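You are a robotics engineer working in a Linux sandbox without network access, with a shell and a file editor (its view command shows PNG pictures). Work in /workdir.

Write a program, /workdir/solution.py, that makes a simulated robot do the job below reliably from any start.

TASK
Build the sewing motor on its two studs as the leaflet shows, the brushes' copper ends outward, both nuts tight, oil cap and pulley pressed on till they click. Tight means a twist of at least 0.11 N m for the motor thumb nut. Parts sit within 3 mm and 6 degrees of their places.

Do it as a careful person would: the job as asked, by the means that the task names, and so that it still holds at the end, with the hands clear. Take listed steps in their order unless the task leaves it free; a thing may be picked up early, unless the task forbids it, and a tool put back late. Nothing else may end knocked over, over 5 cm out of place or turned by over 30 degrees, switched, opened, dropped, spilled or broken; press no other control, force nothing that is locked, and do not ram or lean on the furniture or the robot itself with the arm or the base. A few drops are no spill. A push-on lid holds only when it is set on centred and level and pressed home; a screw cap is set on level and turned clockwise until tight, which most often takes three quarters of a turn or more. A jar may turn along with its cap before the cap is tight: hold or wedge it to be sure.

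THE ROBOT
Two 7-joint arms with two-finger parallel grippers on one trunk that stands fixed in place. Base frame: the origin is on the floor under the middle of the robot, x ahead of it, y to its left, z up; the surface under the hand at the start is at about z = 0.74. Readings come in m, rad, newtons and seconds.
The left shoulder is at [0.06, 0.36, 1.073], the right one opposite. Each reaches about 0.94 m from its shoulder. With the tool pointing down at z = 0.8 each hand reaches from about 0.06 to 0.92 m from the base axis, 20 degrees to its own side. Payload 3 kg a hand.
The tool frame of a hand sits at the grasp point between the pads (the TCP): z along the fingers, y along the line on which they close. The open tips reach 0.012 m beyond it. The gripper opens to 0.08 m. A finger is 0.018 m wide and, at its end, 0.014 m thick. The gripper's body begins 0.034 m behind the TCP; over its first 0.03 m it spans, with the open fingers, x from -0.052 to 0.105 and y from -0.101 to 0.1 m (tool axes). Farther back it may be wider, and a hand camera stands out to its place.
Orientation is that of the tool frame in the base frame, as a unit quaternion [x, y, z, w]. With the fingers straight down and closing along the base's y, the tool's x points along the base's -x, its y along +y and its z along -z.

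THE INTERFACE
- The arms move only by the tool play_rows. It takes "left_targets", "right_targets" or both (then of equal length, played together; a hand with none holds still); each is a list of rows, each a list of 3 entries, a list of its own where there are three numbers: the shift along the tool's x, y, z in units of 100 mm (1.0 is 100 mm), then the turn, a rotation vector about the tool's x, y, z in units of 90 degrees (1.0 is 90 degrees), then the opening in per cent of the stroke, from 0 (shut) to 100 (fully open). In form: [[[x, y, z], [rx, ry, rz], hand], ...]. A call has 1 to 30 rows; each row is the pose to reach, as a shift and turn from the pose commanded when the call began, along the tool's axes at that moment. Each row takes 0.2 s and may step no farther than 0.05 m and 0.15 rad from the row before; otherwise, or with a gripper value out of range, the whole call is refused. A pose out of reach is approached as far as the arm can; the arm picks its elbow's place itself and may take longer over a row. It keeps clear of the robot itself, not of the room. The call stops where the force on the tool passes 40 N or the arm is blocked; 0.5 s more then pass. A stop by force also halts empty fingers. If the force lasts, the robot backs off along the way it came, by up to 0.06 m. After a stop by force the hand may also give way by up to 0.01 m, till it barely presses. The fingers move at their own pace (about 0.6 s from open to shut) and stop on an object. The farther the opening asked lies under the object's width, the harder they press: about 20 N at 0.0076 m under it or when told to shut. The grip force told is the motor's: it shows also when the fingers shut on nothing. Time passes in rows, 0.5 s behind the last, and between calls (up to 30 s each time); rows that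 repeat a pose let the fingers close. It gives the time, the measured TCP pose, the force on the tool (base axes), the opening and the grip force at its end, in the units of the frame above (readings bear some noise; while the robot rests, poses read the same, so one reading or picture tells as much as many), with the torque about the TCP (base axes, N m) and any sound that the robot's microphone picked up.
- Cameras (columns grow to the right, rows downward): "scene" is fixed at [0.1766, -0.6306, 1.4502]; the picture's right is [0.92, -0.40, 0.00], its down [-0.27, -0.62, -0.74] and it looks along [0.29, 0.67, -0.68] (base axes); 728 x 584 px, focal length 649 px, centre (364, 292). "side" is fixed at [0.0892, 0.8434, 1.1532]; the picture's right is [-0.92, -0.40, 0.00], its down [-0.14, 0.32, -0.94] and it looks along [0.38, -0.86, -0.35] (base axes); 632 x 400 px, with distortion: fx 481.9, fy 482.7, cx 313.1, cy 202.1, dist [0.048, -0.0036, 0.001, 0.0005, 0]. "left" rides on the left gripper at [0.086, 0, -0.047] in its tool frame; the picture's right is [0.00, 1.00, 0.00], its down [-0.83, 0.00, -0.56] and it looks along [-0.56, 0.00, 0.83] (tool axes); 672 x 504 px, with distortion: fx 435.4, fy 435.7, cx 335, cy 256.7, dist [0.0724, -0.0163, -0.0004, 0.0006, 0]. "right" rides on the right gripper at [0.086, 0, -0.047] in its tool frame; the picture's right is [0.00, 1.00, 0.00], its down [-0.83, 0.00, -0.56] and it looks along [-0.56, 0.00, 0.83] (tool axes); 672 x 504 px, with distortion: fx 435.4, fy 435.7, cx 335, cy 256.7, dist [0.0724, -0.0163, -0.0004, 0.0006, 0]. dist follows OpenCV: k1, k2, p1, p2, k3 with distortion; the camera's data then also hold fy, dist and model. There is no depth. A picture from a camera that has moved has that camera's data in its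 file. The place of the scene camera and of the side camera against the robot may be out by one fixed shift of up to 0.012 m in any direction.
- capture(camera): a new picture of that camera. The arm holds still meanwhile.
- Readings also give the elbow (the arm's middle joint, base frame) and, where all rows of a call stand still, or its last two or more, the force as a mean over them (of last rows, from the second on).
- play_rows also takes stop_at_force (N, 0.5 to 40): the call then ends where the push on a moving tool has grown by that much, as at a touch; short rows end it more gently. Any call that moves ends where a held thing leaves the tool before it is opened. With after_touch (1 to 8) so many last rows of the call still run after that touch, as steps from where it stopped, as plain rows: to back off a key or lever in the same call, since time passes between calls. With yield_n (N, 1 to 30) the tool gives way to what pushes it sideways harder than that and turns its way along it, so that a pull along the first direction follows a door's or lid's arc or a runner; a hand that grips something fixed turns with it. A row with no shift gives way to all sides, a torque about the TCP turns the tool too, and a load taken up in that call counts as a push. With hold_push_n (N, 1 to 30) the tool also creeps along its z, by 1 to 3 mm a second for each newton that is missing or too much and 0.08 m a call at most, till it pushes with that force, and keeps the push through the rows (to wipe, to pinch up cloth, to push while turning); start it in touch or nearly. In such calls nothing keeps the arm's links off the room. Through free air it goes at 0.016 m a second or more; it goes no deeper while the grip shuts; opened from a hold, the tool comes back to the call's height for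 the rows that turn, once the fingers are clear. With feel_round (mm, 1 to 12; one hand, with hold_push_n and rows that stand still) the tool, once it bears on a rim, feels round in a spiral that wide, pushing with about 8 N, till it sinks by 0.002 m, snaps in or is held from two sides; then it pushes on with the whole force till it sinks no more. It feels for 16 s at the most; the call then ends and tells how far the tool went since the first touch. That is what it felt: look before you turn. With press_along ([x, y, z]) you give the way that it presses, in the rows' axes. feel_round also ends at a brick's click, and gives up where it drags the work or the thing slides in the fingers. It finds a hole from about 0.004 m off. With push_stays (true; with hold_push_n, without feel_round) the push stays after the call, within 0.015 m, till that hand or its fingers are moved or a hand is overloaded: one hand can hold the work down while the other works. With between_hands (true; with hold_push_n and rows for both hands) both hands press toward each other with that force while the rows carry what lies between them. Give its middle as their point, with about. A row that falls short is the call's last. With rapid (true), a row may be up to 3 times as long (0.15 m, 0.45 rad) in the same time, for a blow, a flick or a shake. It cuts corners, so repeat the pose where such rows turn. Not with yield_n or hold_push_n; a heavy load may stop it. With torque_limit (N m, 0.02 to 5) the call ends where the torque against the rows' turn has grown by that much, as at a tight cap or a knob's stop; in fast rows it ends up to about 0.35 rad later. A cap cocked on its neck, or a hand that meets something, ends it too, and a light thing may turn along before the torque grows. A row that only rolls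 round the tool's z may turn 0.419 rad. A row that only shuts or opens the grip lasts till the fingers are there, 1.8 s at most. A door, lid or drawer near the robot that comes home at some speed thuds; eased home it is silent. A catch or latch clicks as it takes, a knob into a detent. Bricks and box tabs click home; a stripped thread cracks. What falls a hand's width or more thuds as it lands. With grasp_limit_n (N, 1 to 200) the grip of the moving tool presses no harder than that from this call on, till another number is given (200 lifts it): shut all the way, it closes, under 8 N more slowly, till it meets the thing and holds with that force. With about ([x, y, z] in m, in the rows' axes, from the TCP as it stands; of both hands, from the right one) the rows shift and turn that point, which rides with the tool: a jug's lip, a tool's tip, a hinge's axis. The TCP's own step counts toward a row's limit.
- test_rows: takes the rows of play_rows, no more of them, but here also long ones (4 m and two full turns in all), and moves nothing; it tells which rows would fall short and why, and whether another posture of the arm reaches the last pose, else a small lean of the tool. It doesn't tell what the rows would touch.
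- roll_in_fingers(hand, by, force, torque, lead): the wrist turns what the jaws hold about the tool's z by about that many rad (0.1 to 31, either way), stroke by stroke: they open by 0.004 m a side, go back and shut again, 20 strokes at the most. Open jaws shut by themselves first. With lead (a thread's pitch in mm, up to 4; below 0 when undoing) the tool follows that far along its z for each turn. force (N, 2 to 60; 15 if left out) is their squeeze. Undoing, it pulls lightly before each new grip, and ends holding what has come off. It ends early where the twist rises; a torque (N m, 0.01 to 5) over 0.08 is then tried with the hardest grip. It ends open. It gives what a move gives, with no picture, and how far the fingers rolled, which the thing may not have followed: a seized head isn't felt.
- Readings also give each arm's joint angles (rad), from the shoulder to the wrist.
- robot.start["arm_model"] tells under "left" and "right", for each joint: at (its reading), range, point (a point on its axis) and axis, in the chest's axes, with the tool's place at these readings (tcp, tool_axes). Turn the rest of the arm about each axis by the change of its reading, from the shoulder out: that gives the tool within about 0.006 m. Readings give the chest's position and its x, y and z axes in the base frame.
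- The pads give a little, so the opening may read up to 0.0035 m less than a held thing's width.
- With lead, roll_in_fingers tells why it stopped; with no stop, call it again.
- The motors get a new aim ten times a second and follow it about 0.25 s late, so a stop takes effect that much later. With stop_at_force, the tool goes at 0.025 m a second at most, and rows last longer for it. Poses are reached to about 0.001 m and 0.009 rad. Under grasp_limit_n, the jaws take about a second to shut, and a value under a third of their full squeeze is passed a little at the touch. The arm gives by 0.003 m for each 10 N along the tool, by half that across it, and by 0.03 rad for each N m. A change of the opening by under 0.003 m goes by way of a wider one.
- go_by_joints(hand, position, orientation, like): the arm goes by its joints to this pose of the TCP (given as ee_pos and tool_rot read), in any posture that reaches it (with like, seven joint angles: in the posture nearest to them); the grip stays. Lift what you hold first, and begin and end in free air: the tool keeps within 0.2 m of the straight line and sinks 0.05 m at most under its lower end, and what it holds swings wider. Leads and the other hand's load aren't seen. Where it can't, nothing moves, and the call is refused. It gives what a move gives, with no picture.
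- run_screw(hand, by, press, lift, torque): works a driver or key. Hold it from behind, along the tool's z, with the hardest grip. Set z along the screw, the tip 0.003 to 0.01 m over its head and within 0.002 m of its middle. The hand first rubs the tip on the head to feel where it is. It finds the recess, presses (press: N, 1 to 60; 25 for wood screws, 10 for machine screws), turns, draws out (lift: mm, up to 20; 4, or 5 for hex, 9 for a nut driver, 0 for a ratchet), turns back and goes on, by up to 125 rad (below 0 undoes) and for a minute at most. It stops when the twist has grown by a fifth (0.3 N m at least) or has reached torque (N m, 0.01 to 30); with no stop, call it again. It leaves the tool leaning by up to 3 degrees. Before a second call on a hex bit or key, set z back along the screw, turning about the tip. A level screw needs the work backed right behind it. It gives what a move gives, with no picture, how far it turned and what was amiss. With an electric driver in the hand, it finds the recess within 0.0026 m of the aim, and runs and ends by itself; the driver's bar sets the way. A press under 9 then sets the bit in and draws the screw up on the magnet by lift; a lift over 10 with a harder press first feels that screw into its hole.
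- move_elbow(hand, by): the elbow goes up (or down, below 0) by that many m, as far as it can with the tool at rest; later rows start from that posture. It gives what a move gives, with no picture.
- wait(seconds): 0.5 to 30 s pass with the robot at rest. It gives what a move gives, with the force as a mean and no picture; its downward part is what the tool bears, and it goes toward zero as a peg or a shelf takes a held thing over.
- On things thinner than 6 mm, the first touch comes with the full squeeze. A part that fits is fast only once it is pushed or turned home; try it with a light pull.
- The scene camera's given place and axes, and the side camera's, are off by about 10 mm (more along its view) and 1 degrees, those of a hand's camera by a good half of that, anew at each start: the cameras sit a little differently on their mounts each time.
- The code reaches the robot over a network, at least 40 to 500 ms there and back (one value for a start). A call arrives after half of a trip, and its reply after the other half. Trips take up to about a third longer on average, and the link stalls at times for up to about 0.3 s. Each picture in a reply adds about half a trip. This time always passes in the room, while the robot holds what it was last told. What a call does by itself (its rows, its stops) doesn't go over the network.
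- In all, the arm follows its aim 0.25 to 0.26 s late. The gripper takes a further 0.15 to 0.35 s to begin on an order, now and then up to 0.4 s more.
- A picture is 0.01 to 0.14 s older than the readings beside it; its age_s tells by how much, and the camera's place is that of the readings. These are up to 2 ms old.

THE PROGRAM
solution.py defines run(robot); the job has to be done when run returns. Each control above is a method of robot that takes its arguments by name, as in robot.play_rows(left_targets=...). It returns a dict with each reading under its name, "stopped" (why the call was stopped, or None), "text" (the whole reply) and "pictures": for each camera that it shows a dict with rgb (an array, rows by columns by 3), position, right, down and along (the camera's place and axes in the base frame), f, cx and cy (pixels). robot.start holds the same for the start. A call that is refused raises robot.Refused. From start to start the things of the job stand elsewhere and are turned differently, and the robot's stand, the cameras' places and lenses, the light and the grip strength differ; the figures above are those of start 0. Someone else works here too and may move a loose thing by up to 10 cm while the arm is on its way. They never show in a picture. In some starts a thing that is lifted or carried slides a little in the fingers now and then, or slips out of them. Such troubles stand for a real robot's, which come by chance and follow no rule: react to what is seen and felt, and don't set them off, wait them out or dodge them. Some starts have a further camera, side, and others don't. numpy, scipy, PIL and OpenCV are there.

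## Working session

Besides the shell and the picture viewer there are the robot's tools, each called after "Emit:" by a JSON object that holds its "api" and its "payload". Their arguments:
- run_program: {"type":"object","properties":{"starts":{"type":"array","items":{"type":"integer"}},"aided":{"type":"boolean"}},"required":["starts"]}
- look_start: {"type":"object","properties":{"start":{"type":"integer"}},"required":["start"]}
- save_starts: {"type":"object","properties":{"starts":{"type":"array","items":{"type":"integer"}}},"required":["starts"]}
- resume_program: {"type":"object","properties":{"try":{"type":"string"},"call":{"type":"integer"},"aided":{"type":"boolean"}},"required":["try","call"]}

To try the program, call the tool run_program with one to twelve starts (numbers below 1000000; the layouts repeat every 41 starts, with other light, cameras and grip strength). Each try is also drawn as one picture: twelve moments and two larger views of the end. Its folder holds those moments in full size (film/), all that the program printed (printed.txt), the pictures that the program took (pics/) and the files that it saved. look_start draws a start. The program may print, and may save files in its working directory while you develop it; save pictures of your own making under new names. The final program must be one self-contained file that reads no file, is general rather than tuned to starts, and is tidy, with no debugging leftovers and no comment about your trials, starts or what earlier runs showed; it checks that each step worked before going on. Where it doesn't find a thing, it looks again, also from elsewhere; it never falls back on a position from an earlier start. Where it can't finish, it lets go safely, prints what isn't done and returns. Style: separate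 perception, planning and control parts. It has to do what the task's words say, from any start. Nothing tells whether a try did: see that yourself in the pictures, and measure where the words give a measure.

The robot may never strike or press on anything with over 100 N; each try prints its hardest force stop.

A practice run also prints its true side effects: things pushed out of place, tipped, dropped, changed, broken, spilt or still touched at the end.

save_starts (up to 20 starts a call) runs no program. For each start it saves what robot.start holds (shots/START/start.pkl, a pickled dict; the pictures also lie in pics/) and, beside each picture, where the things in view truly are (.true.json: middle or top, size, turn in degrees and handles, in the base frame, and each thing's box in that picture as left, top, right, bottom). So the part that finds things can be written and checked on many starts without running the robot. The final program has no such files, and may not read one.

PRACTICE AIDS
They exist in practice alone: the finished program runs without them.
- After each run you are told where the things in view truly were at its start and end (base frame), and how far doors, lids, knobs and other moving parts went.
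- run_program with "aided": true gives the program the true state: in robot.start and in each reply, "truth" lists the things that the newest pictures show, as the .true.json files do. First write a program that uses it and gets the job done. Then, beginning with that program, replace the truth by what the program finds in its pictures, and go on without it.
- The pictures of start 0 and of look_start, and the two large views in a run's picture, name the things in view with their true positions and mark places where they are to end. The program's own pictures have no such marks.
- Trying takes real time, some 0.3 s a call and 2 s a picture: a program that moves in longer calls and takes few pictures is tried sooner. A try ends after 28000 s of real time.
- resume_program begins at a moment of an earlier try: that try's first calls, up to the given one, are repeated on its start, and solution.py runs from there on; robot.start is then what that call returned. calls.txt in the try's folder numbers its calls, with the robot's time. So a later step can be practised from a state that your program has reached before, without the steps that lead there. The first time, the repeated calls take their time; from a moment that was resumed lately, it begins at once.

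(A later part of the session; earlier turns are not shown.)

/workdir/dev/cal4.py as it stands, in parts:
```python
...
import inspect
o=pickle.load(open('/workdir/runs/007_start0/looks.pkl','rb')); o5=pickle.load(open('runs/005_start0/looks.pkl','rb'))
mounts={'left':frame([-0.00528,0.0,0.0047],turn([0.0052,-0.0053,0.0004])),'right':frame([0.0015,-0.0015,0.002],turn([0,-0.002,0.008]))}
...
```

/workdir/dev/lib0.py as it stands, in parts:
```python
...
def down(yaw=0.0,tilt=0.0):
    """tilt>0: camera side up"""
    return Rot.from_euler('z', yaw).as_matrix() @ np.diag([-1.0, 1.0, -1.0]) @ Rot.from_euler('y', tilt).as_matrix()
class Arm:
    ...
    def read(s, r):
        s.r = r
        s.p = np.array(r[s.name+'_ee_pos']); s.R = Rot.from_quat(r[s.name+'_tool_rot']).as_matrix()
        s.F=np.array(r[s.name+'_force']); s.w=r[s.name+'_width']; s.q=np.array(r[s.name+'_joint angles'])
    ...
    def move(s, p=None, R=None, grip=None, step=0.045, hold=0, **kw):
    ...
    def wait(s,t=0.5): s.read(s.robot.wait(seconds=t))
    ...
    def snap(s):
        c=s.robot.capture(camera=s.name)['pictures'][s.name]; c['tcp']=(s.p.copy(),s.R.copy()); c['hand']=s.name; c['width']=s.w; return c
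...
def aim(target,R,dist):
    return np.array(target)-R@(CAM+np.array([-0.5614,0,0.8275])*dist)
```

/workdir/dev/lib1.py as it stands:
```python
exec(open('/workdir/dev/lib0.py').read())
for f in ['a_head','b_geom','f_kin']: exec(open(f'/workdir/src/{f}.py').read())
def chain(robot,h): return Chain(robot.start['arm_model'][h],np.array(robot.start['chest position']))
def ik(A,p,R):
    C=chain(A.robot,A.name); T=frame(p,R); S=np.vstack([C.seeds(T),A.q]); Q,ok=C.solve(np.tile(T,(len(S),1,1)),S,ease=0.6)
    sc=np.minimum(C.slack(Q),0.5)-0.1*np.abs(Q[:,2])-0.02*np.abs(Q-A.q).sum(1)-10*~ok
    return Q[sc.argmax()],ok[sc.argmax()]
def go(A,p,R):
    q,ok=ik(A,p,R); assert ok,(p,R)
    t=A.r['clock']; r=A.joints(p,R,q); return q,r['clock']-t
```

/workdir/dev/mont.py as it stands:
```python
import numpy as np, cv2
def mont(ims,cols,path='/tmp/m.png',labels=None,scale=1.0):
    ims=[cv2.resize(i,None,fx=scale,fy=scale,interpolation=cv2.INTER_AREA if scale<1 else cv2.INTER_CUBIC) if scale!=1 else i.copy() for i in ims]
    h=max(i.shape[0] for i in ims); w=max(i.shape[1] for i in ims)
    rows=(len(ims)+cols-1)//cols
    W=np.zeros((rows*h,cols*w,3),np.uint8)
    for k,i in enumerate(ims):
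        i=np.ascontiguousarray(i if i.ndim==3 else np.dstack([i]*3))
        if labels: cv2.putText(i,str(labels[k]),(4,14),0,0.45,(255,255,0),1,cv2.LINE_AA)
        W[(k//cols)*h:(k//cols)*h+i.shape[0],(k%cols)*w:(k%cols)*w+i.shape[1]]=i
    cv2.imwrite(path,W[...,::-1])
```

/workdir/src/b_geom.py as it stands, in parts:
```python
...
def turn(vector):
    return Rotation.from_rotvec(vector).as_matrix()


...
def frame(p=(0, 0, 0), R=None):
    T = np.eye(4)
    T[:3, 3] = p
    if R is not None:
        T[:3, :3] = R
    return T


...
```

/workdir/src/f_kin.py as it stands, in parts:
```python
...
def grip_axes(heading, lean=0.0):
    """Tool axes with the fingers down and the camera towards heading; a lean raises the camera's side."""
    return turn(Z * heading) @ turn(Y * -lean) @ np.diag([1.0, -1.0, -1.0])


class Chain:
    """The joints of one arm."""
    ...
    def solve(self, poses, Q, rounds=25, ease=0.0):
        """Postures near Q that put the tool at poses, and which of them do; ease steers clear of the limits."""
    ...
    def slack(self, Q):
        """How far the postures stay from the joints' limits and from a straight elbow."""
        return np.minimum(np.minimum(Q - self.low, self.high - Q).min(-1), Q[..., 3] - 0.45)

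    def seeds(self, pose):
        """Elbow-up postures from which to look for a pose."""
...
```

View /tmp/m.png

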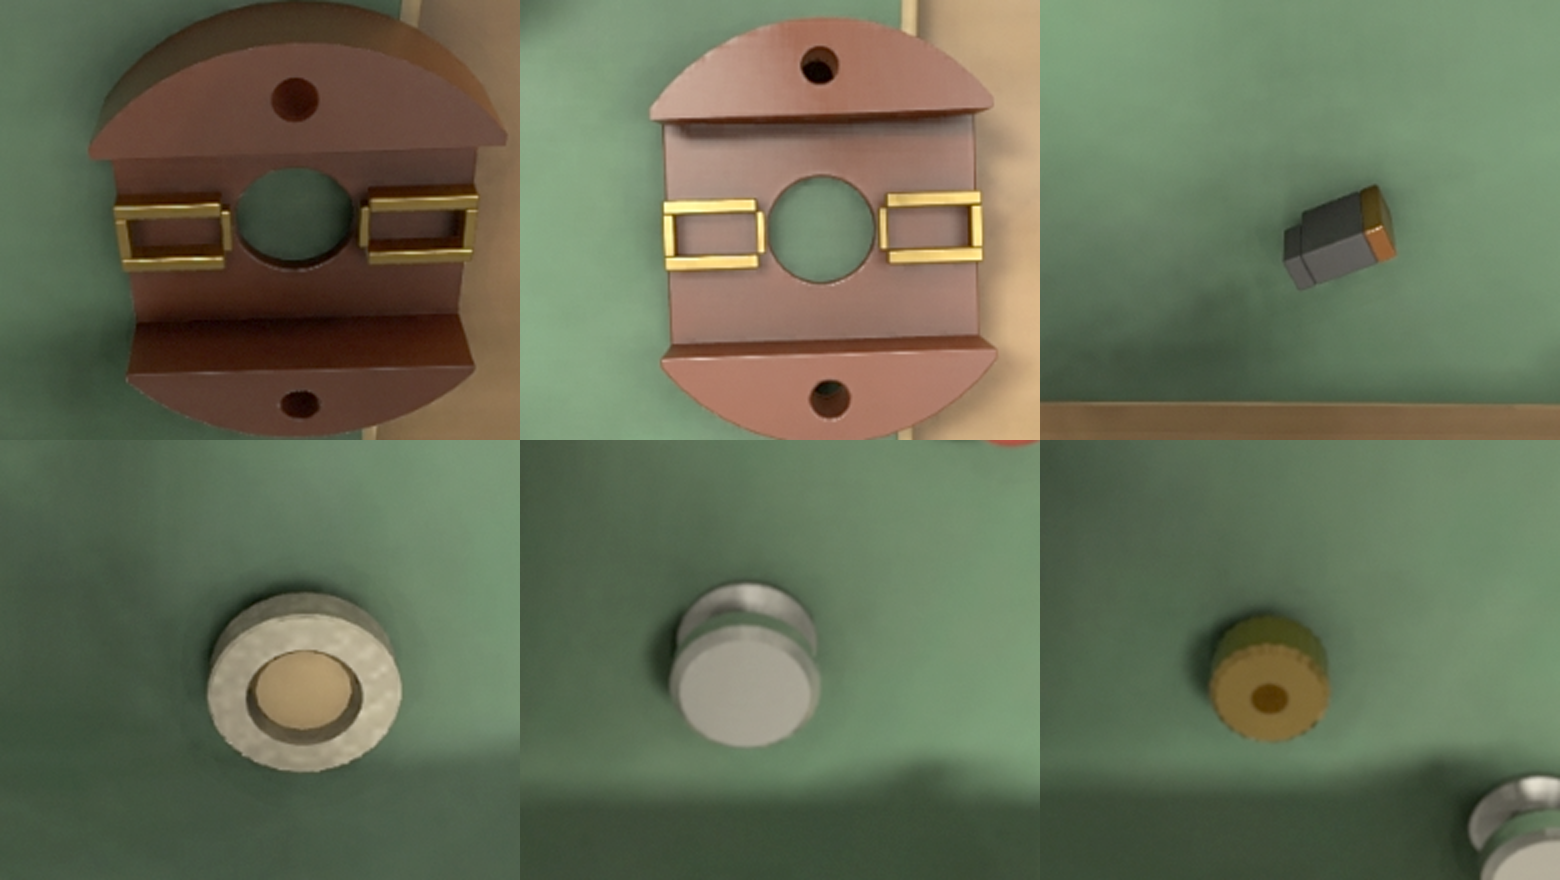

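```bash
cd /workdir; cat > dev/lib2.py <<'EOF'
exec(open('/workdir/dev/lib1.py').read())
d=np.radians
C0=np.array([0.434,0.063,0.752]); YAW=d(60.1); U=np.array([np.cos(YAW),np.sin(YAW),0]); V=np.cross(Z,U)
PICS={}
def shot(A,n):
    A.wait(); PICS[n]=A.snap(); pickle.dump(PICS,open('looks.pkl','wb'))
def rep(n,A): print(n,'z%.1f'%((A.p[2]-0.752)*1000),'w%.1f'%(A.w*1000),'F',A.F.round(0),'g',A.r[A.name+'_grasp_force'],A.r['stopped'] or '',sound(A.r),'t%.0f'%A.r['clock'])
def sound(r): return {k:v for k,v in r.items() if 'sound' in k or 'hear' in k} or ''
def pick(A,n,xy,tipz,heading,opening,hover=0.93,**kw):
    R=grip_axes(heading); p=np.array([xy[0],xy[1],tipz+0.012])
    A.move([A.cp[0],A.cp[1],max(A.cp[2],hover)])
    go(A,[p[0],p[1],hover],R)
    A.move(p+[0,0,0.03],grip=opening/0.8); A.move(p,step=0.01,hold=1)
    A.move(grip=0,**kw); rep(n+' gripped',A)
    A.move(p+[0,0,0.03],step=0.01); A.move([p[0],p[1],hover]); shot(A,n+'_held'); rep(n+' lifted',A)
def over(A,p,heading,hover=0.93):
    go(A,[p[0],p[1],hover],grip_axes(heading))
def lower(A,n,z,step=0.004,f=6):
    r=A.move([A.cp[0],A.cp[1],0.752+z*MM],step=step,stop_at_force=f); rep(n+' lowered',A); return r
def release(A,n,w,hover=0.93):
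    A.move(grip=w/0.8,hold=2); rep(n+' released',A); shot(A,n+'_rel'); A.move([A.cp[0],A.cp[1],hover],step=0.025)
def check(A,n,z=0.04,heading=YAW+np.pi/2):
    R=grip_axes(heading,d(0)); p=aim(C0+[0,0,z],R,0.2)
    A.move([A.cp[0],A.cp[1],0.96],grip=100); go(A,[p[0],p[1],0.96],R); A.move(p); shot(A,n+'_chk')
EOF
cat > solution.py <<'EOF'
exec(open('/workdir/dev/lib2.py').read())
def run(robot):
    A=Arm(robot,'left'); B=Arm(robot,'right')
    B.move([0.45,-0.4,1.12])
    H=YAW+np.pi
    pick(A,'bush',(0.3302,0.1762),0.752+0.009,d(200),30); print(A.r['text'])
    over(A,C0+0.0005*U*-1*0,H); A.move(C0+[0,0,0.075],step=0.02); shot(A,'bush_above'); lower(A,'bush',58.5); release(A,'bush',24); check(A,'bush')
    pick(A,'wick',(0.3802,0.2262),0.7605,d(200),42)
    over(A,C0,H); A.move(C0+[0,0,0.075],step=0.02); lower(A,'wick',58.5); release(A,'wick',36); check(A,'wick')
    pick(A,'plate',(0.4143,0.4238),0.7528,d(181.93),70)
    over(A,C0,H); A.move(C0+[0,0,0.165],step=0.02); shot(A,'plate_above'); lower(A,'plate',58.5); release(A,'plate',64); check(A,'plate')
    pick(A,'brush1',(0.5867,0.2887),0.752+0.0055,d(204.5),30)
    over(A,C0+0.017*V,H); A.move(C0+0.017*V+[0,0,0.075],step=0.02); shot(A,'brush1_above'); lower(A,'brush1',61,step=0.002,f=3); release(A,'brush1',21); check(A,'brush1')
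    pick(A,'brush2',(0.574,0.054),0.752+0.0055,d(127),30)
    over(A,C0-0.017*V,YAW); A.move(C0-0.017*V+[0,0,0.075],step=0.02); lower(A,'brush2',61,step=0.002,f=3); release(A,'brush2',21); check(A,'brush2')
    pick(A,'field',(0.3408,0.3416),0.752+0.02,d(169.45),70,hover=0.95)
    over(A,C0,H,0.95); A.move(C0+[0,0,0.185],step=0.02); shot(A,'field_above'); lower(A,'field',88); release(A,'field',64); check(A,'field',0.08)
EOF
```

```text
(no output)
```

Emit:
{"api": "run_program", "payload": {"starts": [0], "aided": true}}

```text
start 0: the program ran to its end; ended at 235 s after 135 calls; force stops 0; side effects: none; picture: runs/012_start0/film.png
truly, at the start (base frame, m): lower end shield middle [0.434, 0.063, 0.825], turned 60.0 degrees; bearing bush middle [0.33, 0.176, 0.759], turned 177.0 degrees; felt oil wick middle [0.38, 0.226, 0.761], turned -90.0 degrees; bearing bush middle [0.493, -0.333, 0.759], turned 28.0 degrees; felt oil wick middle [0.38, -0.146, 0.761], turned -90.0 degrees; brush plate middle [0.414, 0.423, 0.76], turned -178.0 degrees; carbon brush middle [0.574, 0.054, 0.758], turned -53.0 degrees; carbon brush middle [0.587, 0.289, 0.758], turned 24.0 degrees; field stack middle [0.341, 0.341, 0.776], turned 170.0 degrees; armature middle [0.467, 0.315, 0.769], turned 1.0 degrees; cooling fan middle [0.46, -0.085, 0.762], turned -90.0 degrees; thrust washer middle [0.46, -0.155, 0.763], turned -90.0 degrees; upper end shield middle [0.309, -0.237, 0.761], turned 90.0 degrees; stud sleeve middle [0.38, -0.21, 0.761], turned -90.0 degrees; stud sleeve middle [0.38, -0.27, 0.761], turned -90.0 degrees; oil cap middle [0.323, -0.142, 0.757], turned -38.0 degrees
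truly, at the end (base frame, m): lower end shield middle [0.434, 0.063, 0.825], turned 60.0 degrees; bearing bush middle [0.434, 0.063, 0.784], turned -143.0 degrees; felt oil wick middle [0.433, 0.063, 0.787], turned -51.0 degrees; bearing bush middle [0.493, -0.333, 0.759], turned 28.0 degrees; felt oil wick middle [0.38, -0.146, 0.761], turned -90.0 degrees; brush plate middle [0.433, 0.063, 0.802], turned -120.0 degrees; carbon brush middle [0.448, 0.055, 0.803], turned -119.0 degrees; carbon brush middle [0.419, 0.072, 0.803], turned 60.0 degrees; field stack middle [0.341, 0.341, 0.776], turned 170.0 degrees; armature middle [0.467, 0.315, 0.769], turned 1.0 degrees; cooling fan middle [0.46, -0.085, 0.762], turned -90.0 degrees; thrust washer middle [0.46, -0.155, 0.763], turned -90.0 degrees; upper end shield middle [0.309, -0.237, 0.761], turned 90.0 degrees; stud sleeve middle [0.38, -0.21, 0.761], turned -90.0 degrees; stud sleeve middle [0.38, -0.27, 0.761], turned -90.0 degrees; oil cap middle [0.323, -0.142, 0.757], turned -38.0 degrees
bush gripped z21.1 w14.6 F [-0. -0. -0.] g 20.4   t11
bush lifted z176.5 w14.6 F [-0.  1. -0.] g 20.4   t15
clock: 15.4
left_ee_pos: [0.3295, 0.1756, 0.9285]
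left_tool_rot: [-0.173, 0.985, -0.001, 0.001]
left_force: [-0.1, 1.2, -0.5]
left_mean force: [0.01, -0.16, 0.13]
left_wrist_torque: [0.01, 0.03, -0.02]
left_width: 0.0146
left_grasp_force: 20.4
left_joint angles: [0.548, -0.431, 0.063, 2.934, 0.044, 0.637, 0.916]
left_elbow: [0.0074, 0.3829, 1.3939]
right_ee_pos: [0.4497, -0.4002, 1.12]
right_tool_rot: [0.0, 1.0, 0.0, 0.0]
right_force: [-0.4, 1.0, -1.3]
right_mean force: [-0.19, 0.03, -0.06]
right_wrist_torque: [0.02, 0.01, -0.02]
right_width: 0.0801
right_grasp_force: 0.1
right_joint angles: [-0.014, -0.517, -0.077, 2.456, -0.04, 1.203, -0.066]
right_elbow: [-0.0256, -0.3651, 1.3905]
chest position: [0.0001, -0.0, 1.0729]
chest axes: [[1.0, 0.0, 0.0], [0.0, 1.0, 0.0], [0.0, 0.0, 1.0]]
bush lowered z58.4 w14.6 F [ 1. -0.  1.] g 19.8   t24
bush released z58.5 w23.8 F [-0. -0.  0.] g 0.0   t26
wick gripped z21.2 w26.9 F [-1.  0.  0.] g 20.2   t48
wick lifted z177.9 w26.9 F [1. 0. 0.] g 20.0   t52
wick lowered z58.8 w26.9 F [ 0.  1. -0.] g 20.0   t60
wick released z58.9 w35.9 F [0. 0. 1.] g 0.0   t62
plate gripped z12.3 w53.9 F [ 0. -0.  1.] g 19.8   t84
plate lifted z178.9 w53.9 F [ 0.  0. -0.] g 20.4   t88
plate lowered z58.5 w53.9 F [-1.  1. -0.] g 20.1   t103
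plate released z58.7 w64.1 F [1. 0. 1.] g 0.1   t105
brush1 gripped z17.9 w14.9 F [-0. -0.  0.] g 20.2   t127
brush1 lifted z177.6 w14.9 F [-0. -1. -0.] g 20.0   t132
brush1 lowered z62.4 w14.9 F [-1.  0.  0.] g 20.1 stopped in row 8 (left hand): the force on the tool changed by as much as was asked; the commanded pose now lies on the row's line, as far along as the tool got  t142
brush1 released z62.4 w21.6 F [1. 0. 1.] g 0.1   t144
brush2 gripped z18.0 w15.1 F [-1. -0. -1.] g 20.3   t165
brush2 lifted z179.0 w15.1 F [-0.  0.  0.] g 20.4   t170
brush2 lowered z66.9 w15.1 F [0. 1. 0.] g 19.8 stopped in row 7 (left hand): the force on the tool changed by as much as was asked; the commanded pose now lies on the row's line, as far along as the tool got  t178
brush2 released z66.4 w21.2 F [-1.  0. -1.] g 0.1   t179
field gripped z67.8 w0.0 F [-0.  0. -0.] g 15.7   t202
field lifted z234.1 w0.0 F [ 0. -0. -0.] g 15.3   t207
field lowered z88.3 w0.0 F [-0.  1.  0.] g 16.0   t220
field released z88.2 w64.1 F [-1.  0. -1.] g 0.0   t222
```

```bash
cd /workdir; cat > dev/sh.py <<'EOF'
import sys,pickle,numpy as np
sys.path.insert(0,'/workdir/dev')
from mont import mont
o=pickle.load(open(sys.argv[1]+'/looks.pkl','rb'))
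ks=sys.argv[4:] or list(o)
ims=[(255*(o[k]['rgb']/255.)**0.7).astype(np.uint8) for k in ks]
mont(ims,int(sys.argv[2]),labels=ks,scale=float(sys.argv[3]))
EOF
python dev/sh.py runs/012_start0 3 0.8 bush_held bush_above bush_rel wick_held plate_held plate_above brush1_above brush1_rel brush2_chk
```

```text
(no output)
```

View /tmp/m.png

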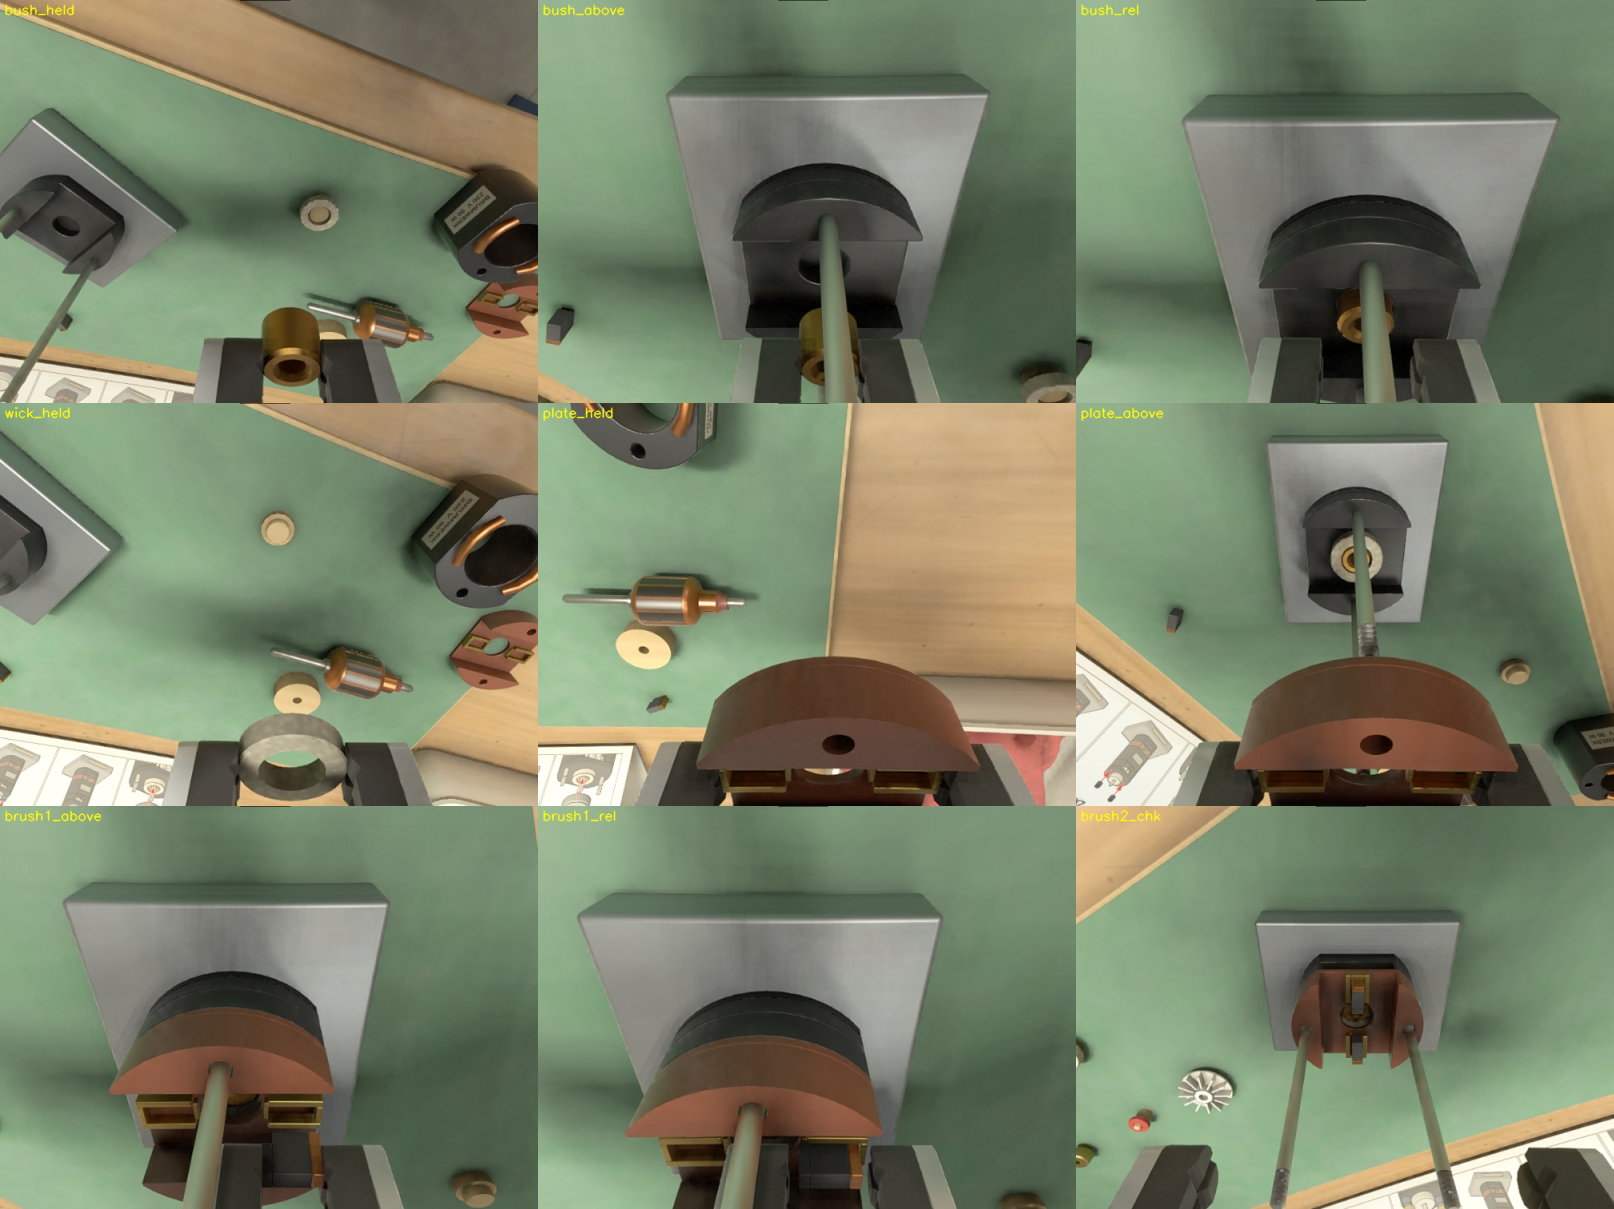

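```bash
cd /workdir; grep -n "" runs/012_start0/calls.txt | sed -n '110,118p' | cut -c1-150; cat > dev/reach.py <<'EOF'
import pickle
exec(open('/workdir/dev/lib1.py').read())
st=pickle.load(open('/workdir/shots/0/start.pkl','rb'))
C=Chain(st['arm_model']['left'],np.array(st['chest position']))
print(C.low,C.high); print(C.pivots); print(C.axes)
rng=np.random.default_rng(0)
for z in (0.765,0.82,0.9):
  for r in (0.18,0.22,0.26,0.28,0.30,0.32,0.76,0.78,0.80,0.82):
    out=[]
    for h in (0,90,180,270):
        T=frame([0.06+r*np.cos(-0.3),0.36+r*np.sin(-0.3),z],grip_axes(np.radians(h)))
        S=rng.uniform(C.low,C.high,(60,7)); Q,ok=C.solve(np.tile(T,(60,1,1)),S,rounds=40,ease=0.6)
        sl=np.where(ok,C.slack(Q),-1); S=C.seeds(T); Q2,ok2=C.solve(np.tile(T,(len(S),1,1)),S,ease=0.6)
        out.append('%5.2f/%5.2f'%(sl.max(),np.where(ok2,C.slack(Q2),-1).max()))
        if h==180: q=Q[sl.argmax()]
    print(z,r,*out,q.round(1))
EOF
python dev/reach.py
```

```text
110:110 189.8 s play_rows
111:111 191.2 s wait
112:112 191.6 s capture
113:113 193.0 s play_rows
114:114 195.6 s go_by_joints
115:115 198.6 s play_rows
116:116 199.7 s play_rows
117:117 201.6 s play_rows
118:118 204.1 s play_rows
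[-2.8623 -1.7279 -2.8623  0.1047 -2.8623 -0.576  -3.6477] [2.8623 1.7279 2.8623 3.0369 2.8623 3.1241 2.0769]
[[0.0601 0.36   1.0729]
 [0.0601 0.36   1.0729]
 [0.086  0.3559 1.3878]
 [0.1657 0.3354 1.381 ]
 [0.5291 0.2412 1.2656]
 [0.5291 0.2412 1.2656]
 [0.6142 0.219  1.1586]]
[[ 0.      0.     -1.    ]
 [ 0.156   0.9878  0.    ]
 [-0.0821  0.013  -0.9965]
 [ 0.2485  0.9686 -0.0079]
 [-0.8445  0.2207  0.488 ]
 [ 0.2528  0.9675  0.    ]
 [-0.0001  0.      1.    ]]
0.765 0.18  0.13/ 0.13  0.13/ 0.13  0.13/ 0.13  0.13/ 0.13 [ 0.7  0.3 -0.1  2.9  2.4  0.  -1.7]
0.765 0.22  0.25/-1.00  0.24/-1.00  0.24/-1.00  0.24/-1.00 [ 0.4  0.3  0.2  2.8  2.3 -0.1 -1.8]
0.765 0.26  0.37/-1.00  0.37/-1.00  0.33/-1.00  0.37/-1.00 [ 0.1  0.4  0.4  2.7  2.1 -0.2 -1.6]
0.765 0.28  0.34/ 0.02  0.34/ 0.01  0.34/ 0.01  0.34/ 0.06 [ 0.1  0.4  0.4  2.6  2.3 -0.2 -1.9]
0.765 0.3  0.29/ 0.14  0.25/ 0.14  0.29/ 0.14  0.29/ 0.17 [-0.   0.5  0.5  2.5  2.3 -0.3 -1.9]
0.765 0.32  0.28/ 0.22  0.28/ 0.22  0.28/ 0.22  0.28/ 0.23 [-1.3 -0.8  2.   2.8  1.6  0.7 -0.8]
0.765 0.76  0.63/ 0.63  0.62/ 0.63  0.63/ 0.63  0.50/ 0.46 [ 0.3  1.1 -0.1  1.1  0.1  0.9  0.3]
0.765 0.78  0.49/ 0.49  0.49/ 0.49  0.49/ 0.49  0.42/ 0.40 [ 0.3  1.2  0.   0.9 -0.   1.   0.3]
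0.765 0.8  0.09/ 0.09  0.09/ 0.09  0.10/ 0.10  0.08/ 0.09 [ 0.3  1.4  0.   0.5 -0.   1.2  0.3]
0.765 0.82 -1.00/-1.00 -1.00/-1.00 -1.00/-1.00 -1.00/-1.00 [-0.1  1.7  1.4  0.6 -1.3  1.4 -3.6]
0.82 0.18  0.15/-1.00  0.11/-1.00  0.07/-1.00  0.14/-1.00 [-2.  -0.1  2.1  2.9 -2.8 -0.2 -3.3]
0.82 0.22  0.24/-1.00  0.22/-1.00  0.23/-1.00  0.23/-1.00 [-0.6  0.2  1.1  2.8  2.5 -0.3 -2. ]
0.82 0.26  0.20/-1.00  0.20/-1.00  0.20/-1.00  0.22/-1.00 [-0.5  0.3  1.   2.7  2.4 -0.4 -2. ]
0.82 0.28  0.17/-1.00  0.17/-1.00  0.17/-1.00  0.18/-1.00 [-0.4  0.3  0.9  2.6  2.4 -0.4 -2. ]
0.82 0.3  0.15/ 0.02  0.15/ 0.02  0.17/ 0.02  0.15/ 0.03 [ 0.8  0.3 -0.6  2.5 -2.7 -0.4 -3.4]
0.82 0.32  0.21/ 0.07  0.21/ 0.07  0.21/ 0.07  0.21/ 0.07 [ 2.1  1.1 -1.4  2.8  1.6  1.1 -0.6]
0.82 0.76  0.74/ 0.74  0.73/ 0.74  0.74/ 0.74  0.52/ 0.48 [ 0.3  1.  -0.   1.2  0.   1.   0.3]
0.82 0.78  0.56/ 0.56  0.56/ 0.56  0.56/ 0.56  0.48/ 0.43 [ 0.4  1.1 -0.1  1.   0.1  1.1  0.2]
0.82 0.8  0.27/ 0.27  0.28/ 0.28  0.28/ 0.28  0.27/ 0.27 [ 0.3  1.2  0.   0.7 -0.   1.2  0.3]
0.82 0.82 -1.00/-1.00 -1.00/-1.00 -1.00/-1.00 -1.00/-1.00 [ 1.8 -1.4 -1.5  2.4  2.4 -0.6 -3.4]
0.9 0.18 -1.00/-1.00 -1.00/-1.00  0.03/-1.00  0.01/-1.00 [-0.5 -0.3  0.6  2.9 -2.8 -0.5 -3.3]
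0.9 0.22  0.00/-1.00 -1.00/-1.00  0.01/-1.00  0.01/-1.00 [ 1.2 -0.2 -0.8  2.8  2.8 -0.5 -2.5]
0.9 0.26 -1.00/-1.00  0.00/-1.00  0.00/-1.00  0.00/-1.00 [ 2.5  1.3 -1.8  3.   1.3  1.3 -0.5]
0.9 0.28  0.07/ 0.01  0.06/ 0.01  0.06/ 0.01  0.07/ 0.01 [ 2.4  1.2 -1.8  3.   1.3  1.3 -0.5]
0.9 0.3  0.13/ 0.06  0.12/ 0.06  0.12/ 0.06  0.12/ 0.06 [ 2.4  1.2 -1.8  2.9  1.3  1.3 -0.6]
0.9 0.32  0.19/ 0.12  0.18/ 0.12  0.18/ 0.11  0.18/ 0.11 [ 2.3  1.2 -1.8  2.9  1.3  1.2 -0.6]
0.9 0.76  0.74/ 0.74  0.74/ 0.74  0.74/ 0.74  0.55/ 0.47 [ 0.2  0.9  0.2  1.2 -0.2  1.1  0.4]
0.9 0.78  0.56/ 0.56  0.56/ 0.56  0.57/ 0.57  0.49/ 0.43 [ 0.3  1.   0.   1.  -0.   1.2  0.3]
0.9 0.8  0.29/ 0.29  0.29/ 0.29  0.29/ 0.29  0.28/ 0.27 [ 0.3  1.1 -0.   0.7  0.   1.3  0.3]
0.9 0.82 -1.00/-1.00 -1.00/-1.00 -1.00/-1.00 -1.00/-1.00 [ 0.   1.5  1.3  0.5 -1.3  1.5 -3.6]
```

```bash
cd /workdir; cat >> dev/lib2.py <<'EOF'
ST0=pickle.load(open('/workdir/shots/0/start.pkl','rb'))
def chain(robot,h): return Chain(ST0['arm_model'][h],np.array(ST0['chest position']))
def park(A):
    s=1 if A.name=='left' else -1
    A.move([A.cp[0],A.cp[1],max(A.cp[2],1.02)],grip=100); go(A,[0.4,0.45*s,1.12],down())
EOF
cat > solution.py <<'EOF'
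exec(open('/workdir/dev/lib2.py').read())
def run(robot):
    A=Arm(robot,'left'); B=Arm(robot,'right')
    H=YAW+np.pi
    A.move([A.cp[0],A.cp[1],1.02]); go(A,[0.5,0.62,1.15],down())
    pick(B,'field',(0.3408,0.3416),0.752+0.02,d(169.45),70,hover=0.95); print(B.r['right_mean force'])
    over(B,C0,H,0.95); B.move(C0+[0,0,0.185],step=0.02); shot(B,'field_above'); lower(B,'field',88); release(B,'field',64); check(B,'field',0.08)
    park(B)
    R=grip_axes(d(-89.5),d(-20)); p=np.array([0.4670,0.328,0.769])
    go(A,p+[0,0,0.16],R); A.move(p+[0,0,0.04],grip=55); A.move(p,step=0.01,hold=1,stop_at_force=5); A.move(grip=0); rep('arm',A)
    A.move(p+[0,0,0.14],step=0.02); shot(A,'arm_held'); print(A.r['left_mean force'],A.r['left_wrist_torque'])
    S=np.array([0.5152,0.295,0.752]); R=grip_axes(d(-70),d(70))
    go(A,S+[0,0,0.14],R); A.move(S+[0,0,0.07],step=0.02); shot(A,'arm_above'); lower(A,'arm',44,f=4)
    A.move(grip=70,hold=2); shot(A,'arm_rel'); A.move(A.cp-R[:,2]*0.06,step=0.02); shot(A,'arm_stand'); A.move(A.cp+[0,0,0.12])
    pick(A,'arm2',S,0.752+0.097,d(200),30,hover=1.03)
    over(A,C0,H,1.03); A.move(C0+[0,0,0.22],step=0.02); shot(A,'arm2_above'); lower(A,'arm2',128); release(A,'arm2',16,0.96); check(A,'arm',0.11)
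    park(A)
    pick(B,'fan',(0.4605,-0.085),0.7585,d(200),54,hover=0.95)
    over(B,C0,H,0.95); B.move(C0+[0,0,0.17],step=0.02); shot(B,'fan_above'); lower(B,'fan',112); release(B,'fan',48,0.95); check(B,'fan',0.11)
    pick(B,'washer',(0.4602,-0.155),0.7615,d(200),30,hover=0.95)
    over(B,C0,H,0.95); B.move(C0+[0,0,0.17],step=0.02); shot(B,'washer_above'); lower(B,'washer',120); release(B,'washer',26,0.95); check(B,'washer',0.11)
    for k,(h,l) in enumerate([(180,34),(180,0),(90,0),(270,0),(225,-10)]):
        R=grip_axes(d(h),d(l)); go(B,aim([0.312,-0.237,0.76],R,0.22),R); shot(B,'shield%d'%k)
EOF
```

```text
(no output)
```

Emit:
{"api": "resume_program", "payload": {"try": "runs/012_start0", "call": 111, "aided": true}}

```text
start 0: the program crashed; ended at 395 s after 120 calls; force stops 0; side effects: none; picture: runs/013_start0/film.png
truly, at the start (base frame, m): lower end shield middle [0.434, 0.063, 0.825], turned 60.0 degrees; bearing bush middle [0.33, 0.176, 0.759], turned 177.0 degrees; felt oil wick middle [0.38, 0.226, 0.761], turned -90.0 degrees; bearing bush middle [0.493, -0.333, 0.759], turned 28.0 degrees; felt oil wick middle [0.38, -0.146, 0.761], turned -90.0 degrees; brush plate middle [0.414, 0.423, 0.76], turned -178.0 degrees; carbon brush middle [0.574, 0.054, 0.758], turned -53.0 degrees; carbon brush middle [0.587, 0.289, 0.758], turned 24.0 degrees; field stack middle [0.341, 0.341, 0.776], turned 170.0 degrees; armature middle [0.467, 0.315, 0.769], turned 1.0 degrees; cooling fan middle [0.46, -0.085, 0.762], turned -90.0 degrees; thrust washer middle [0.46, -0.155, 0.763], turned -90.0 degrees; upper end shield middle [0.309, -0.237, 0.761], turned 90.0 degrees; stud sleeve middle [0.38, -0.21, 0.761], turned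 -90.0 degrees; stud sleeve middle [0.38, -0.27, 0.761], turned -90.0 degrees; oil cap middle [0.323, -0.142, 0.757], turned -38.0 degrees
truly, at the end (base frame, m): lower end shield middle [0.434, 0.063, 0.825], turned 60.0 degrees; bearing bush middle [0.435, 0.064, 0.787], turned -158.0 degrees; felt oil wick middle [0.435, 0.065, 0.793], turned -58.0 degrees; bearing bush middle [0.493, -0.333, 0.759], turned 28.0 degrees; felt oil wick middle [0.38, -0.146, 0.761], turned -90.0 degrees; brush plate middle [0.434, 0.063, 0.804], turned -120.0 degrees; carbon brush middle [0.449, 0.055, 0.805], turned -120.0 degrees; carbon brush middle [0.419, 0.072, 0.805], turned 60.0 degrees; field stack middle [0.434, 0.063, 0.836], turned -120.0 degrees; armature middle [0.434, 0.062, 0.849], turned 69.0 degrees; cooling fan middle [0.433, 0.06, 0.871], turned -52.0 degrees; thrust washer middle [0.433, 0.059, 0.877], turned -55.0 degrees; upper end shield middle [0.309, -0.237, 0.761], turned 90.0 degrees; stud sleeve middle [0.38, -0.21, 0.761], turned -90.0 degrees; stud sleeve middle [0.38, -0.27, 0.761], turned -90.0 degrees; oil cap middle [0.323, -0.142, 0.757], turned -38.0 degrees
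field gripped z32.0 w54.3 F [ 1. -1.  1.] g 19.2   t201
field lifted z198.4 w54.3 F [-1. -1. -4.] g 19.4   t206
[0.23, 0.09, -3.86]
field lowered z92.4 w54.3 F [ 0.  0. -3.] g 20.0 stopped in row 25 (right hand): the force on the tool changed by as much as was asked; the commanded pose now lies on the row's line, as far along as the tool got  t219
field released z92.4 w63.9 F [-0. -0.  0.] g 0.1   t221
arm z17.1 w33.5 F [0. 0. 0.] g 19.6   t248
[-0.13, -0.01, -2.26] [0.0, 0.0, 0.01]
arm lowered z50.4 w33.5 F [-1. -0.  0.] g 19.8 stopped in row 7 (left hand): the force on the tool changed by as much as was asked; the commanded pose now lies on the row's line, as far along as the tool got  t262
arm2 gripped z109.1 w5.9 F [1. 0. 0.] g 20.2   t281
arm2 lifted z278.7 w5.9 F [-0.  0. -2.] g 19.7   t286
arm2 lowered z151.3 w6.4 F [ 0. -0. -2.] g 20.0 stopped in row 19 (left hand): the force on the tool changed by as much as was asked; the commanded pose now lies on the row's line, as far along as the tool got  t298
arm2 released z151.5 w16.1 F [1. 0. 0.] g 0.1   t300
fan gripped z18.8 w38.1 F [-0. -0. -0.] g 20.2   t325
fan lifted z198.2 w38.1 F [ 1. -1. -0.] g 20.6   t330
fan lowered z135.1 w38.1 F [-0. -0.  2.] g 19.7 stopped in row 12 (right hand): the force on the tool changed by as much as was asked; the commanded pose now lies on the row's line, as far along as the tool got  t339
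fan released z135.1 w47.9 F [0. 0. 1.] g 0.0   t341
washer gripped z21.6 w15.2 F [-1.  0. -0.] g 19.9   t362
washer lifted z197.3 w15.2 F [0. 0. 0.] g 20.0   t367
washer lowered z143.5 w15.2 F [-1. -1.  1.] g 20.1 stopped in row 9 (right hand): the force on the tool changed by as much as was asked; the commanded pose now lies on the row's line, as far along as the tool got  t376
washer released z144.0 w25.5 F [ 1. -0.  0.] g 0.1   t378
Traceback (most recent call last):
  File "solution.py", line 23, in run
    R=grip_axes(d(h),d(l)); go(B,aim([0.312,-0.237,0.76],R,0.22),R); shot(B,'shield%d'%k)
                            ~~^^^^^^^^^^^^^^^^^^^^^^^^^^^^^^^^^^^^^
  File "<string>", line 9, in go
AssertionError: (array([ 0.2745, -0.237 ,  0.8951]), array([[-1.,  0.,  0.],
       [ 0.,  1.,  0.],
       [ 0.,  0., -1.]]))
```

```bash
cd /workdir; python dev/sh.py runs/013_start0 4 0.6 field_held field_above field_chk arm_held arm_above arm_stand arm2_held arm2_above arm_chk fan_held fan_chk washer_chk; ls runs/013_start0/pics | head -20
```

```text
152_right.json
152_right.png
156_right.json
156_right.png
161_right.json
161_right.png
168_right.json
168_right.png
178_left.json
178_left.png
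183_left.json
183_left.png
187_left.json
187_left.png
190_left.json
190_left.png
201_left.json
201_left.png
206_left.json
206_left.png
```

View /tmp/m.png

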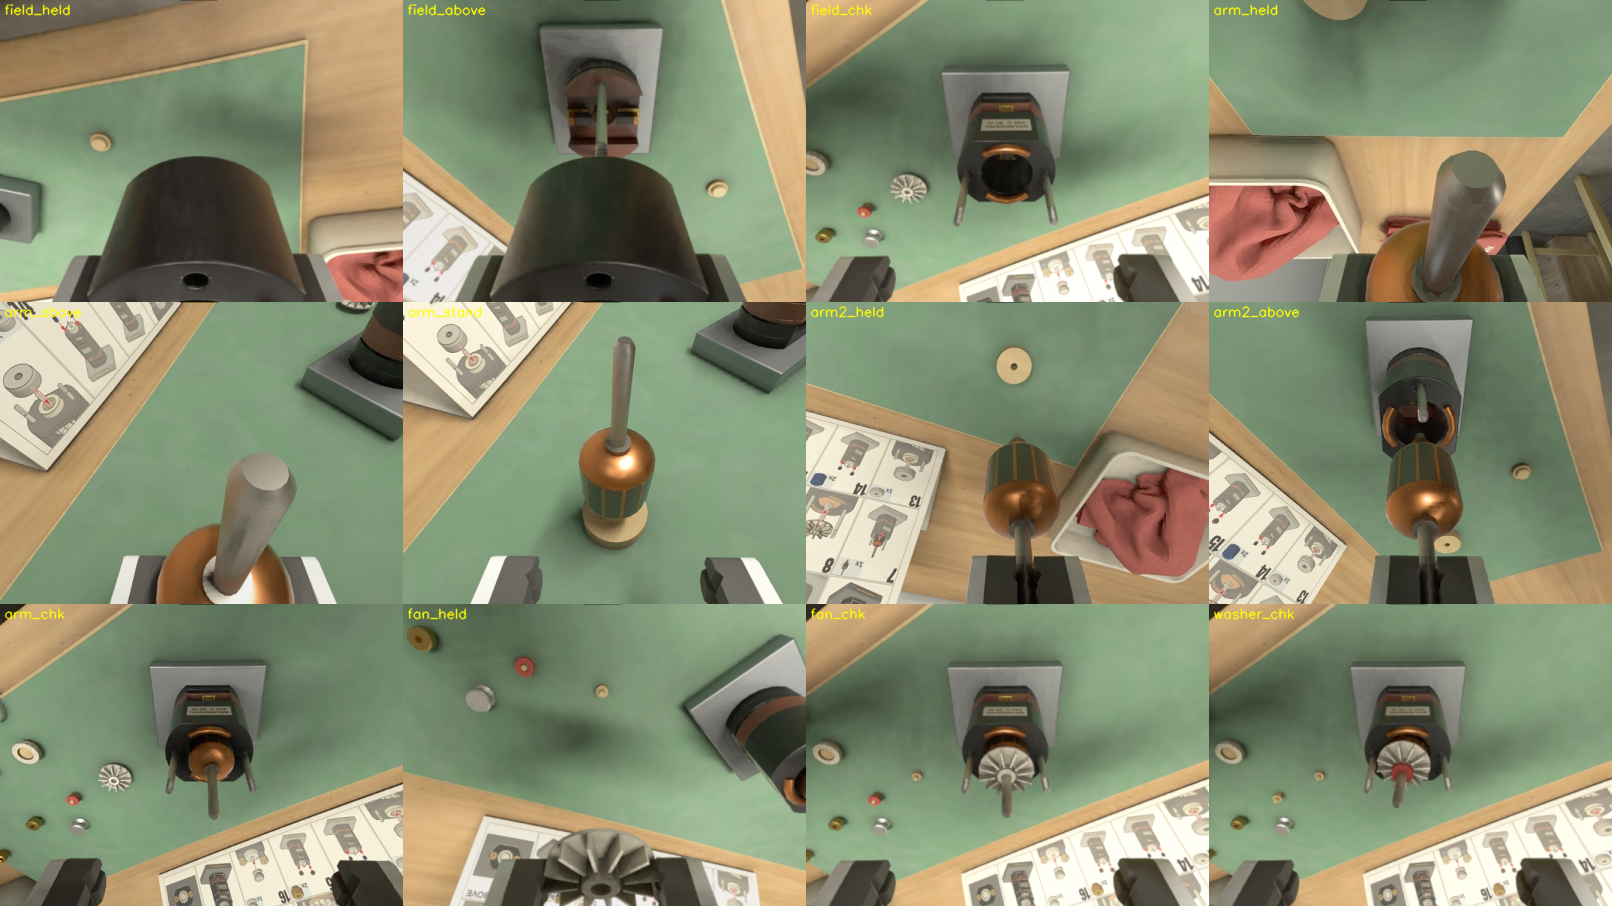

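```bash
cd /workdir; cat >> dev/lib2.py <<'EOF'
def settle(A,p,n=3,tag=None):
    es=[]
    for k in range(n+1):
        A.wait(); e=np.array(p)-A.p; es.append(np.round(e*1000,1).tolist())
        if np.abs(e[:2]).max()<0.00015 and abs(e[2])<0.0005 or k==n: break
        A.move(A.cp+e)
    if tag: print(tag,es,A.err()[1])
def pick(A,n,xy,tipz,heading,opening,hover=0.93,R=None,**kw):
    R=grip_axes(heading) if R is None else R; p=np.array([xy[0],xy[1],tipz+0.012])
    A.move([A.cp[0],A.cp[1],max(A.cp[2],hover)])
    go(A,[p[0],p[1],hover],R)
    A.move(p-R[:,2]*0.03,grip=opening/0.8); A.move(p,step=0.01); settle(A,p)
    A.move(grip=0,**kw)
    A.move(A.cp+[0,0,0.03],step=0.01); A.move([p[0],p[1],hover]); shot(A,n+'_held')
def rep(n,A): print(n,'z%.1f'%((A.p[2]-0.752)*1000),'w%.1f'%(A.w*1000),'F',A.F.round(0),(A.r['stopped'] or '')[:8],[l for l in A.r['text'].split('\n') if not l.startswith(('left_','right_','chest','clock','stopped'))] or '')
def put(A,n,c,heading,z0,z1,w,hover=0.93,f=6,step=0.004,tag=None):
    over(A,c,heading,hover); p=np.array([c[0],c[1],0.752+z0*MM]); A.move(p,step=0.02); settle(A,p,tag=tag)
    if z1<z0: lower(A,n,z1,step,f)
    if w: A.move(grip=w/0.8,hold=2); A.move([A.cp[0],A.cp[1],hover],step=0.025)
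EOF
cat > solution.py <<'EOF'
exec(open('/workdir/dev/lib2.py').read())
def run(robot):
    A=Arm(robot,'left'); B=Arm(robot,'right')
    B.move([0.45,-0.4,1.12])
    H=YAW+np.pi
    pick(A,'bush',(0.3302,0.1762),0.752+0.009,d(200),30); put(A,'bush',C0,H,58.5,58.5,24,tag='bush'); check(A,'bush')
    pick(A,'wick',(0.3802,0.2262),0.7605,d(200),42); put(A,'wick',C0,H,58.5,58.5,36,tag='wick'); check(A,'wick')
    pick(A,'plate',(0.4143,0.4238),0.7528,d(181.93),70); put(A,'plate',C0,H,162,58.5,64,tag='plate')
    pick(A,'brush1',(0.5867,0.2887),0.752+0.0055,d(204.5),30); put(A,'brush1',C0+0.017*V,H,70,61,21,f=3,step=0.002)
    pick(A,'brush2',(0.574,0.054),0.752+0.0055,d(127),30); put(A,'brush2',C0-0.017*V,YAW,70,61,21,f=3,step=0.002)
    A.move([A.cp[0],A.cp[1],1.02]); go(A,[0.5,0.62,1.15],down())
    pick(B,'field',(0.3408,0.3416),0.752+0.02,d(169.45),70,hover=0.95); put(B,'field',C0,H,183,88,64,0.95)
    park(B)
    R=grip_axes(d(-89.5),d(-20)); p=np.array([0.4670,0.328,0.769])
    go(A,p+[0,0,0.16],R); A.move(p+[0,0,0.04],grip=55); A.move(p,step=0.01,hold=1,stop_at_force=5); A.move(grip=0)
    A.move(p+[0,0,0.14],step=0.02)
    S=np.array([0.5152,0.295,0.752]); R=grip_axes(d(-70),d(70))
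    go(A,S+[0,0,0.14],R); A.move(S+[0,0,0.07],step=0.02); lower(A,'arm',44,f=4)
    A.move(grip=70,hold=2); A.move(A.cp-R[:,2]*0.06,step=0.02); A.move(A.cp+[0,0,0.12])
    pick(A,'arm2',S,0.752+0.097,d(200),30,hover=1.03); put(A,'arm2',C0,H,160,128,16,1.03); check(A,'arm',0.11)
    park(A)
    pick(B,'fan',(0.4605,-0.085),0.7585,d(200),54,hover=0.95); put(B,'fan',C0,H,168,112,48,0.95)
    pick(B,'washer',(0.4602,-0.155),0.7615,d(200),30,hover=0.95); put(B,'washer',C0,H,168,120,26,0.95); check(B,'washer',0.11)
    B.move([B.cp[0],B.cp[1],1.02]); go(B,[0.5,-0.62,1.15],down())
    Rs=turn(Y*d(-20))@turn(Z*d(90)); top=np.array([0.309,-0.237,0.761])+Rs[:,2]*0.0125
    pick(A,'shield',top,top[2]-0.012,0,72,0.96,R=Rs@grip_axes(0)); put(A,'shield',C0,H,180,120,64,0.96); check(A,'shield',0.12)
    park(A)
    pick(B,'bush2',(0.493,-0.333),0.752+0.008,d(200),30,0.95); put(B,'bush2',C0,H,172,134,24,0.95)
    pick(B,'wick2',(0.3802,-0.146),0.759,d(200),42,0.95); put(B,'wick2',C0,H,168,134,36,0.95); check(B,'wick2',0.12)
    pick(B,'cap',(0.3237,-0.1418),0.752+0.003,d(200),48,0.95); put(B,'cap',C0,H,170,134,0,0.95,f=5,step=0.002); shot(B,'cap_on')
    lower(B,'cap',132,0.001,25); lower(B,'cap',132,0.001,25); release(B,'cap',44,0.95); check(B,'cap',0.12)
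    pick(B,'sleeve1',(0.3802,-0.21),0.759,d(200),26,0.95); put(B,'sleeve1',C0+0.0265*U,H,166,135,20,0.95)
    pick(B,'sleeve2',(0.3802,-0.27),0.759,d(200),26,0.95); put(B,'sleeve2',C0-0.0265*U,H,166,135,20,0.95); check(B,'sleeve2',0.12)
    pick(B,'nut1',(0.4676,-0.2348),0.752+0.005,d(200),32,0.95); put(B,'nut1',C0+0.0265*U,H,168,150,0,0.95,f=3,step=0.002); shot(B,'nut1_on')
EOF
```

```text
(no output)
```

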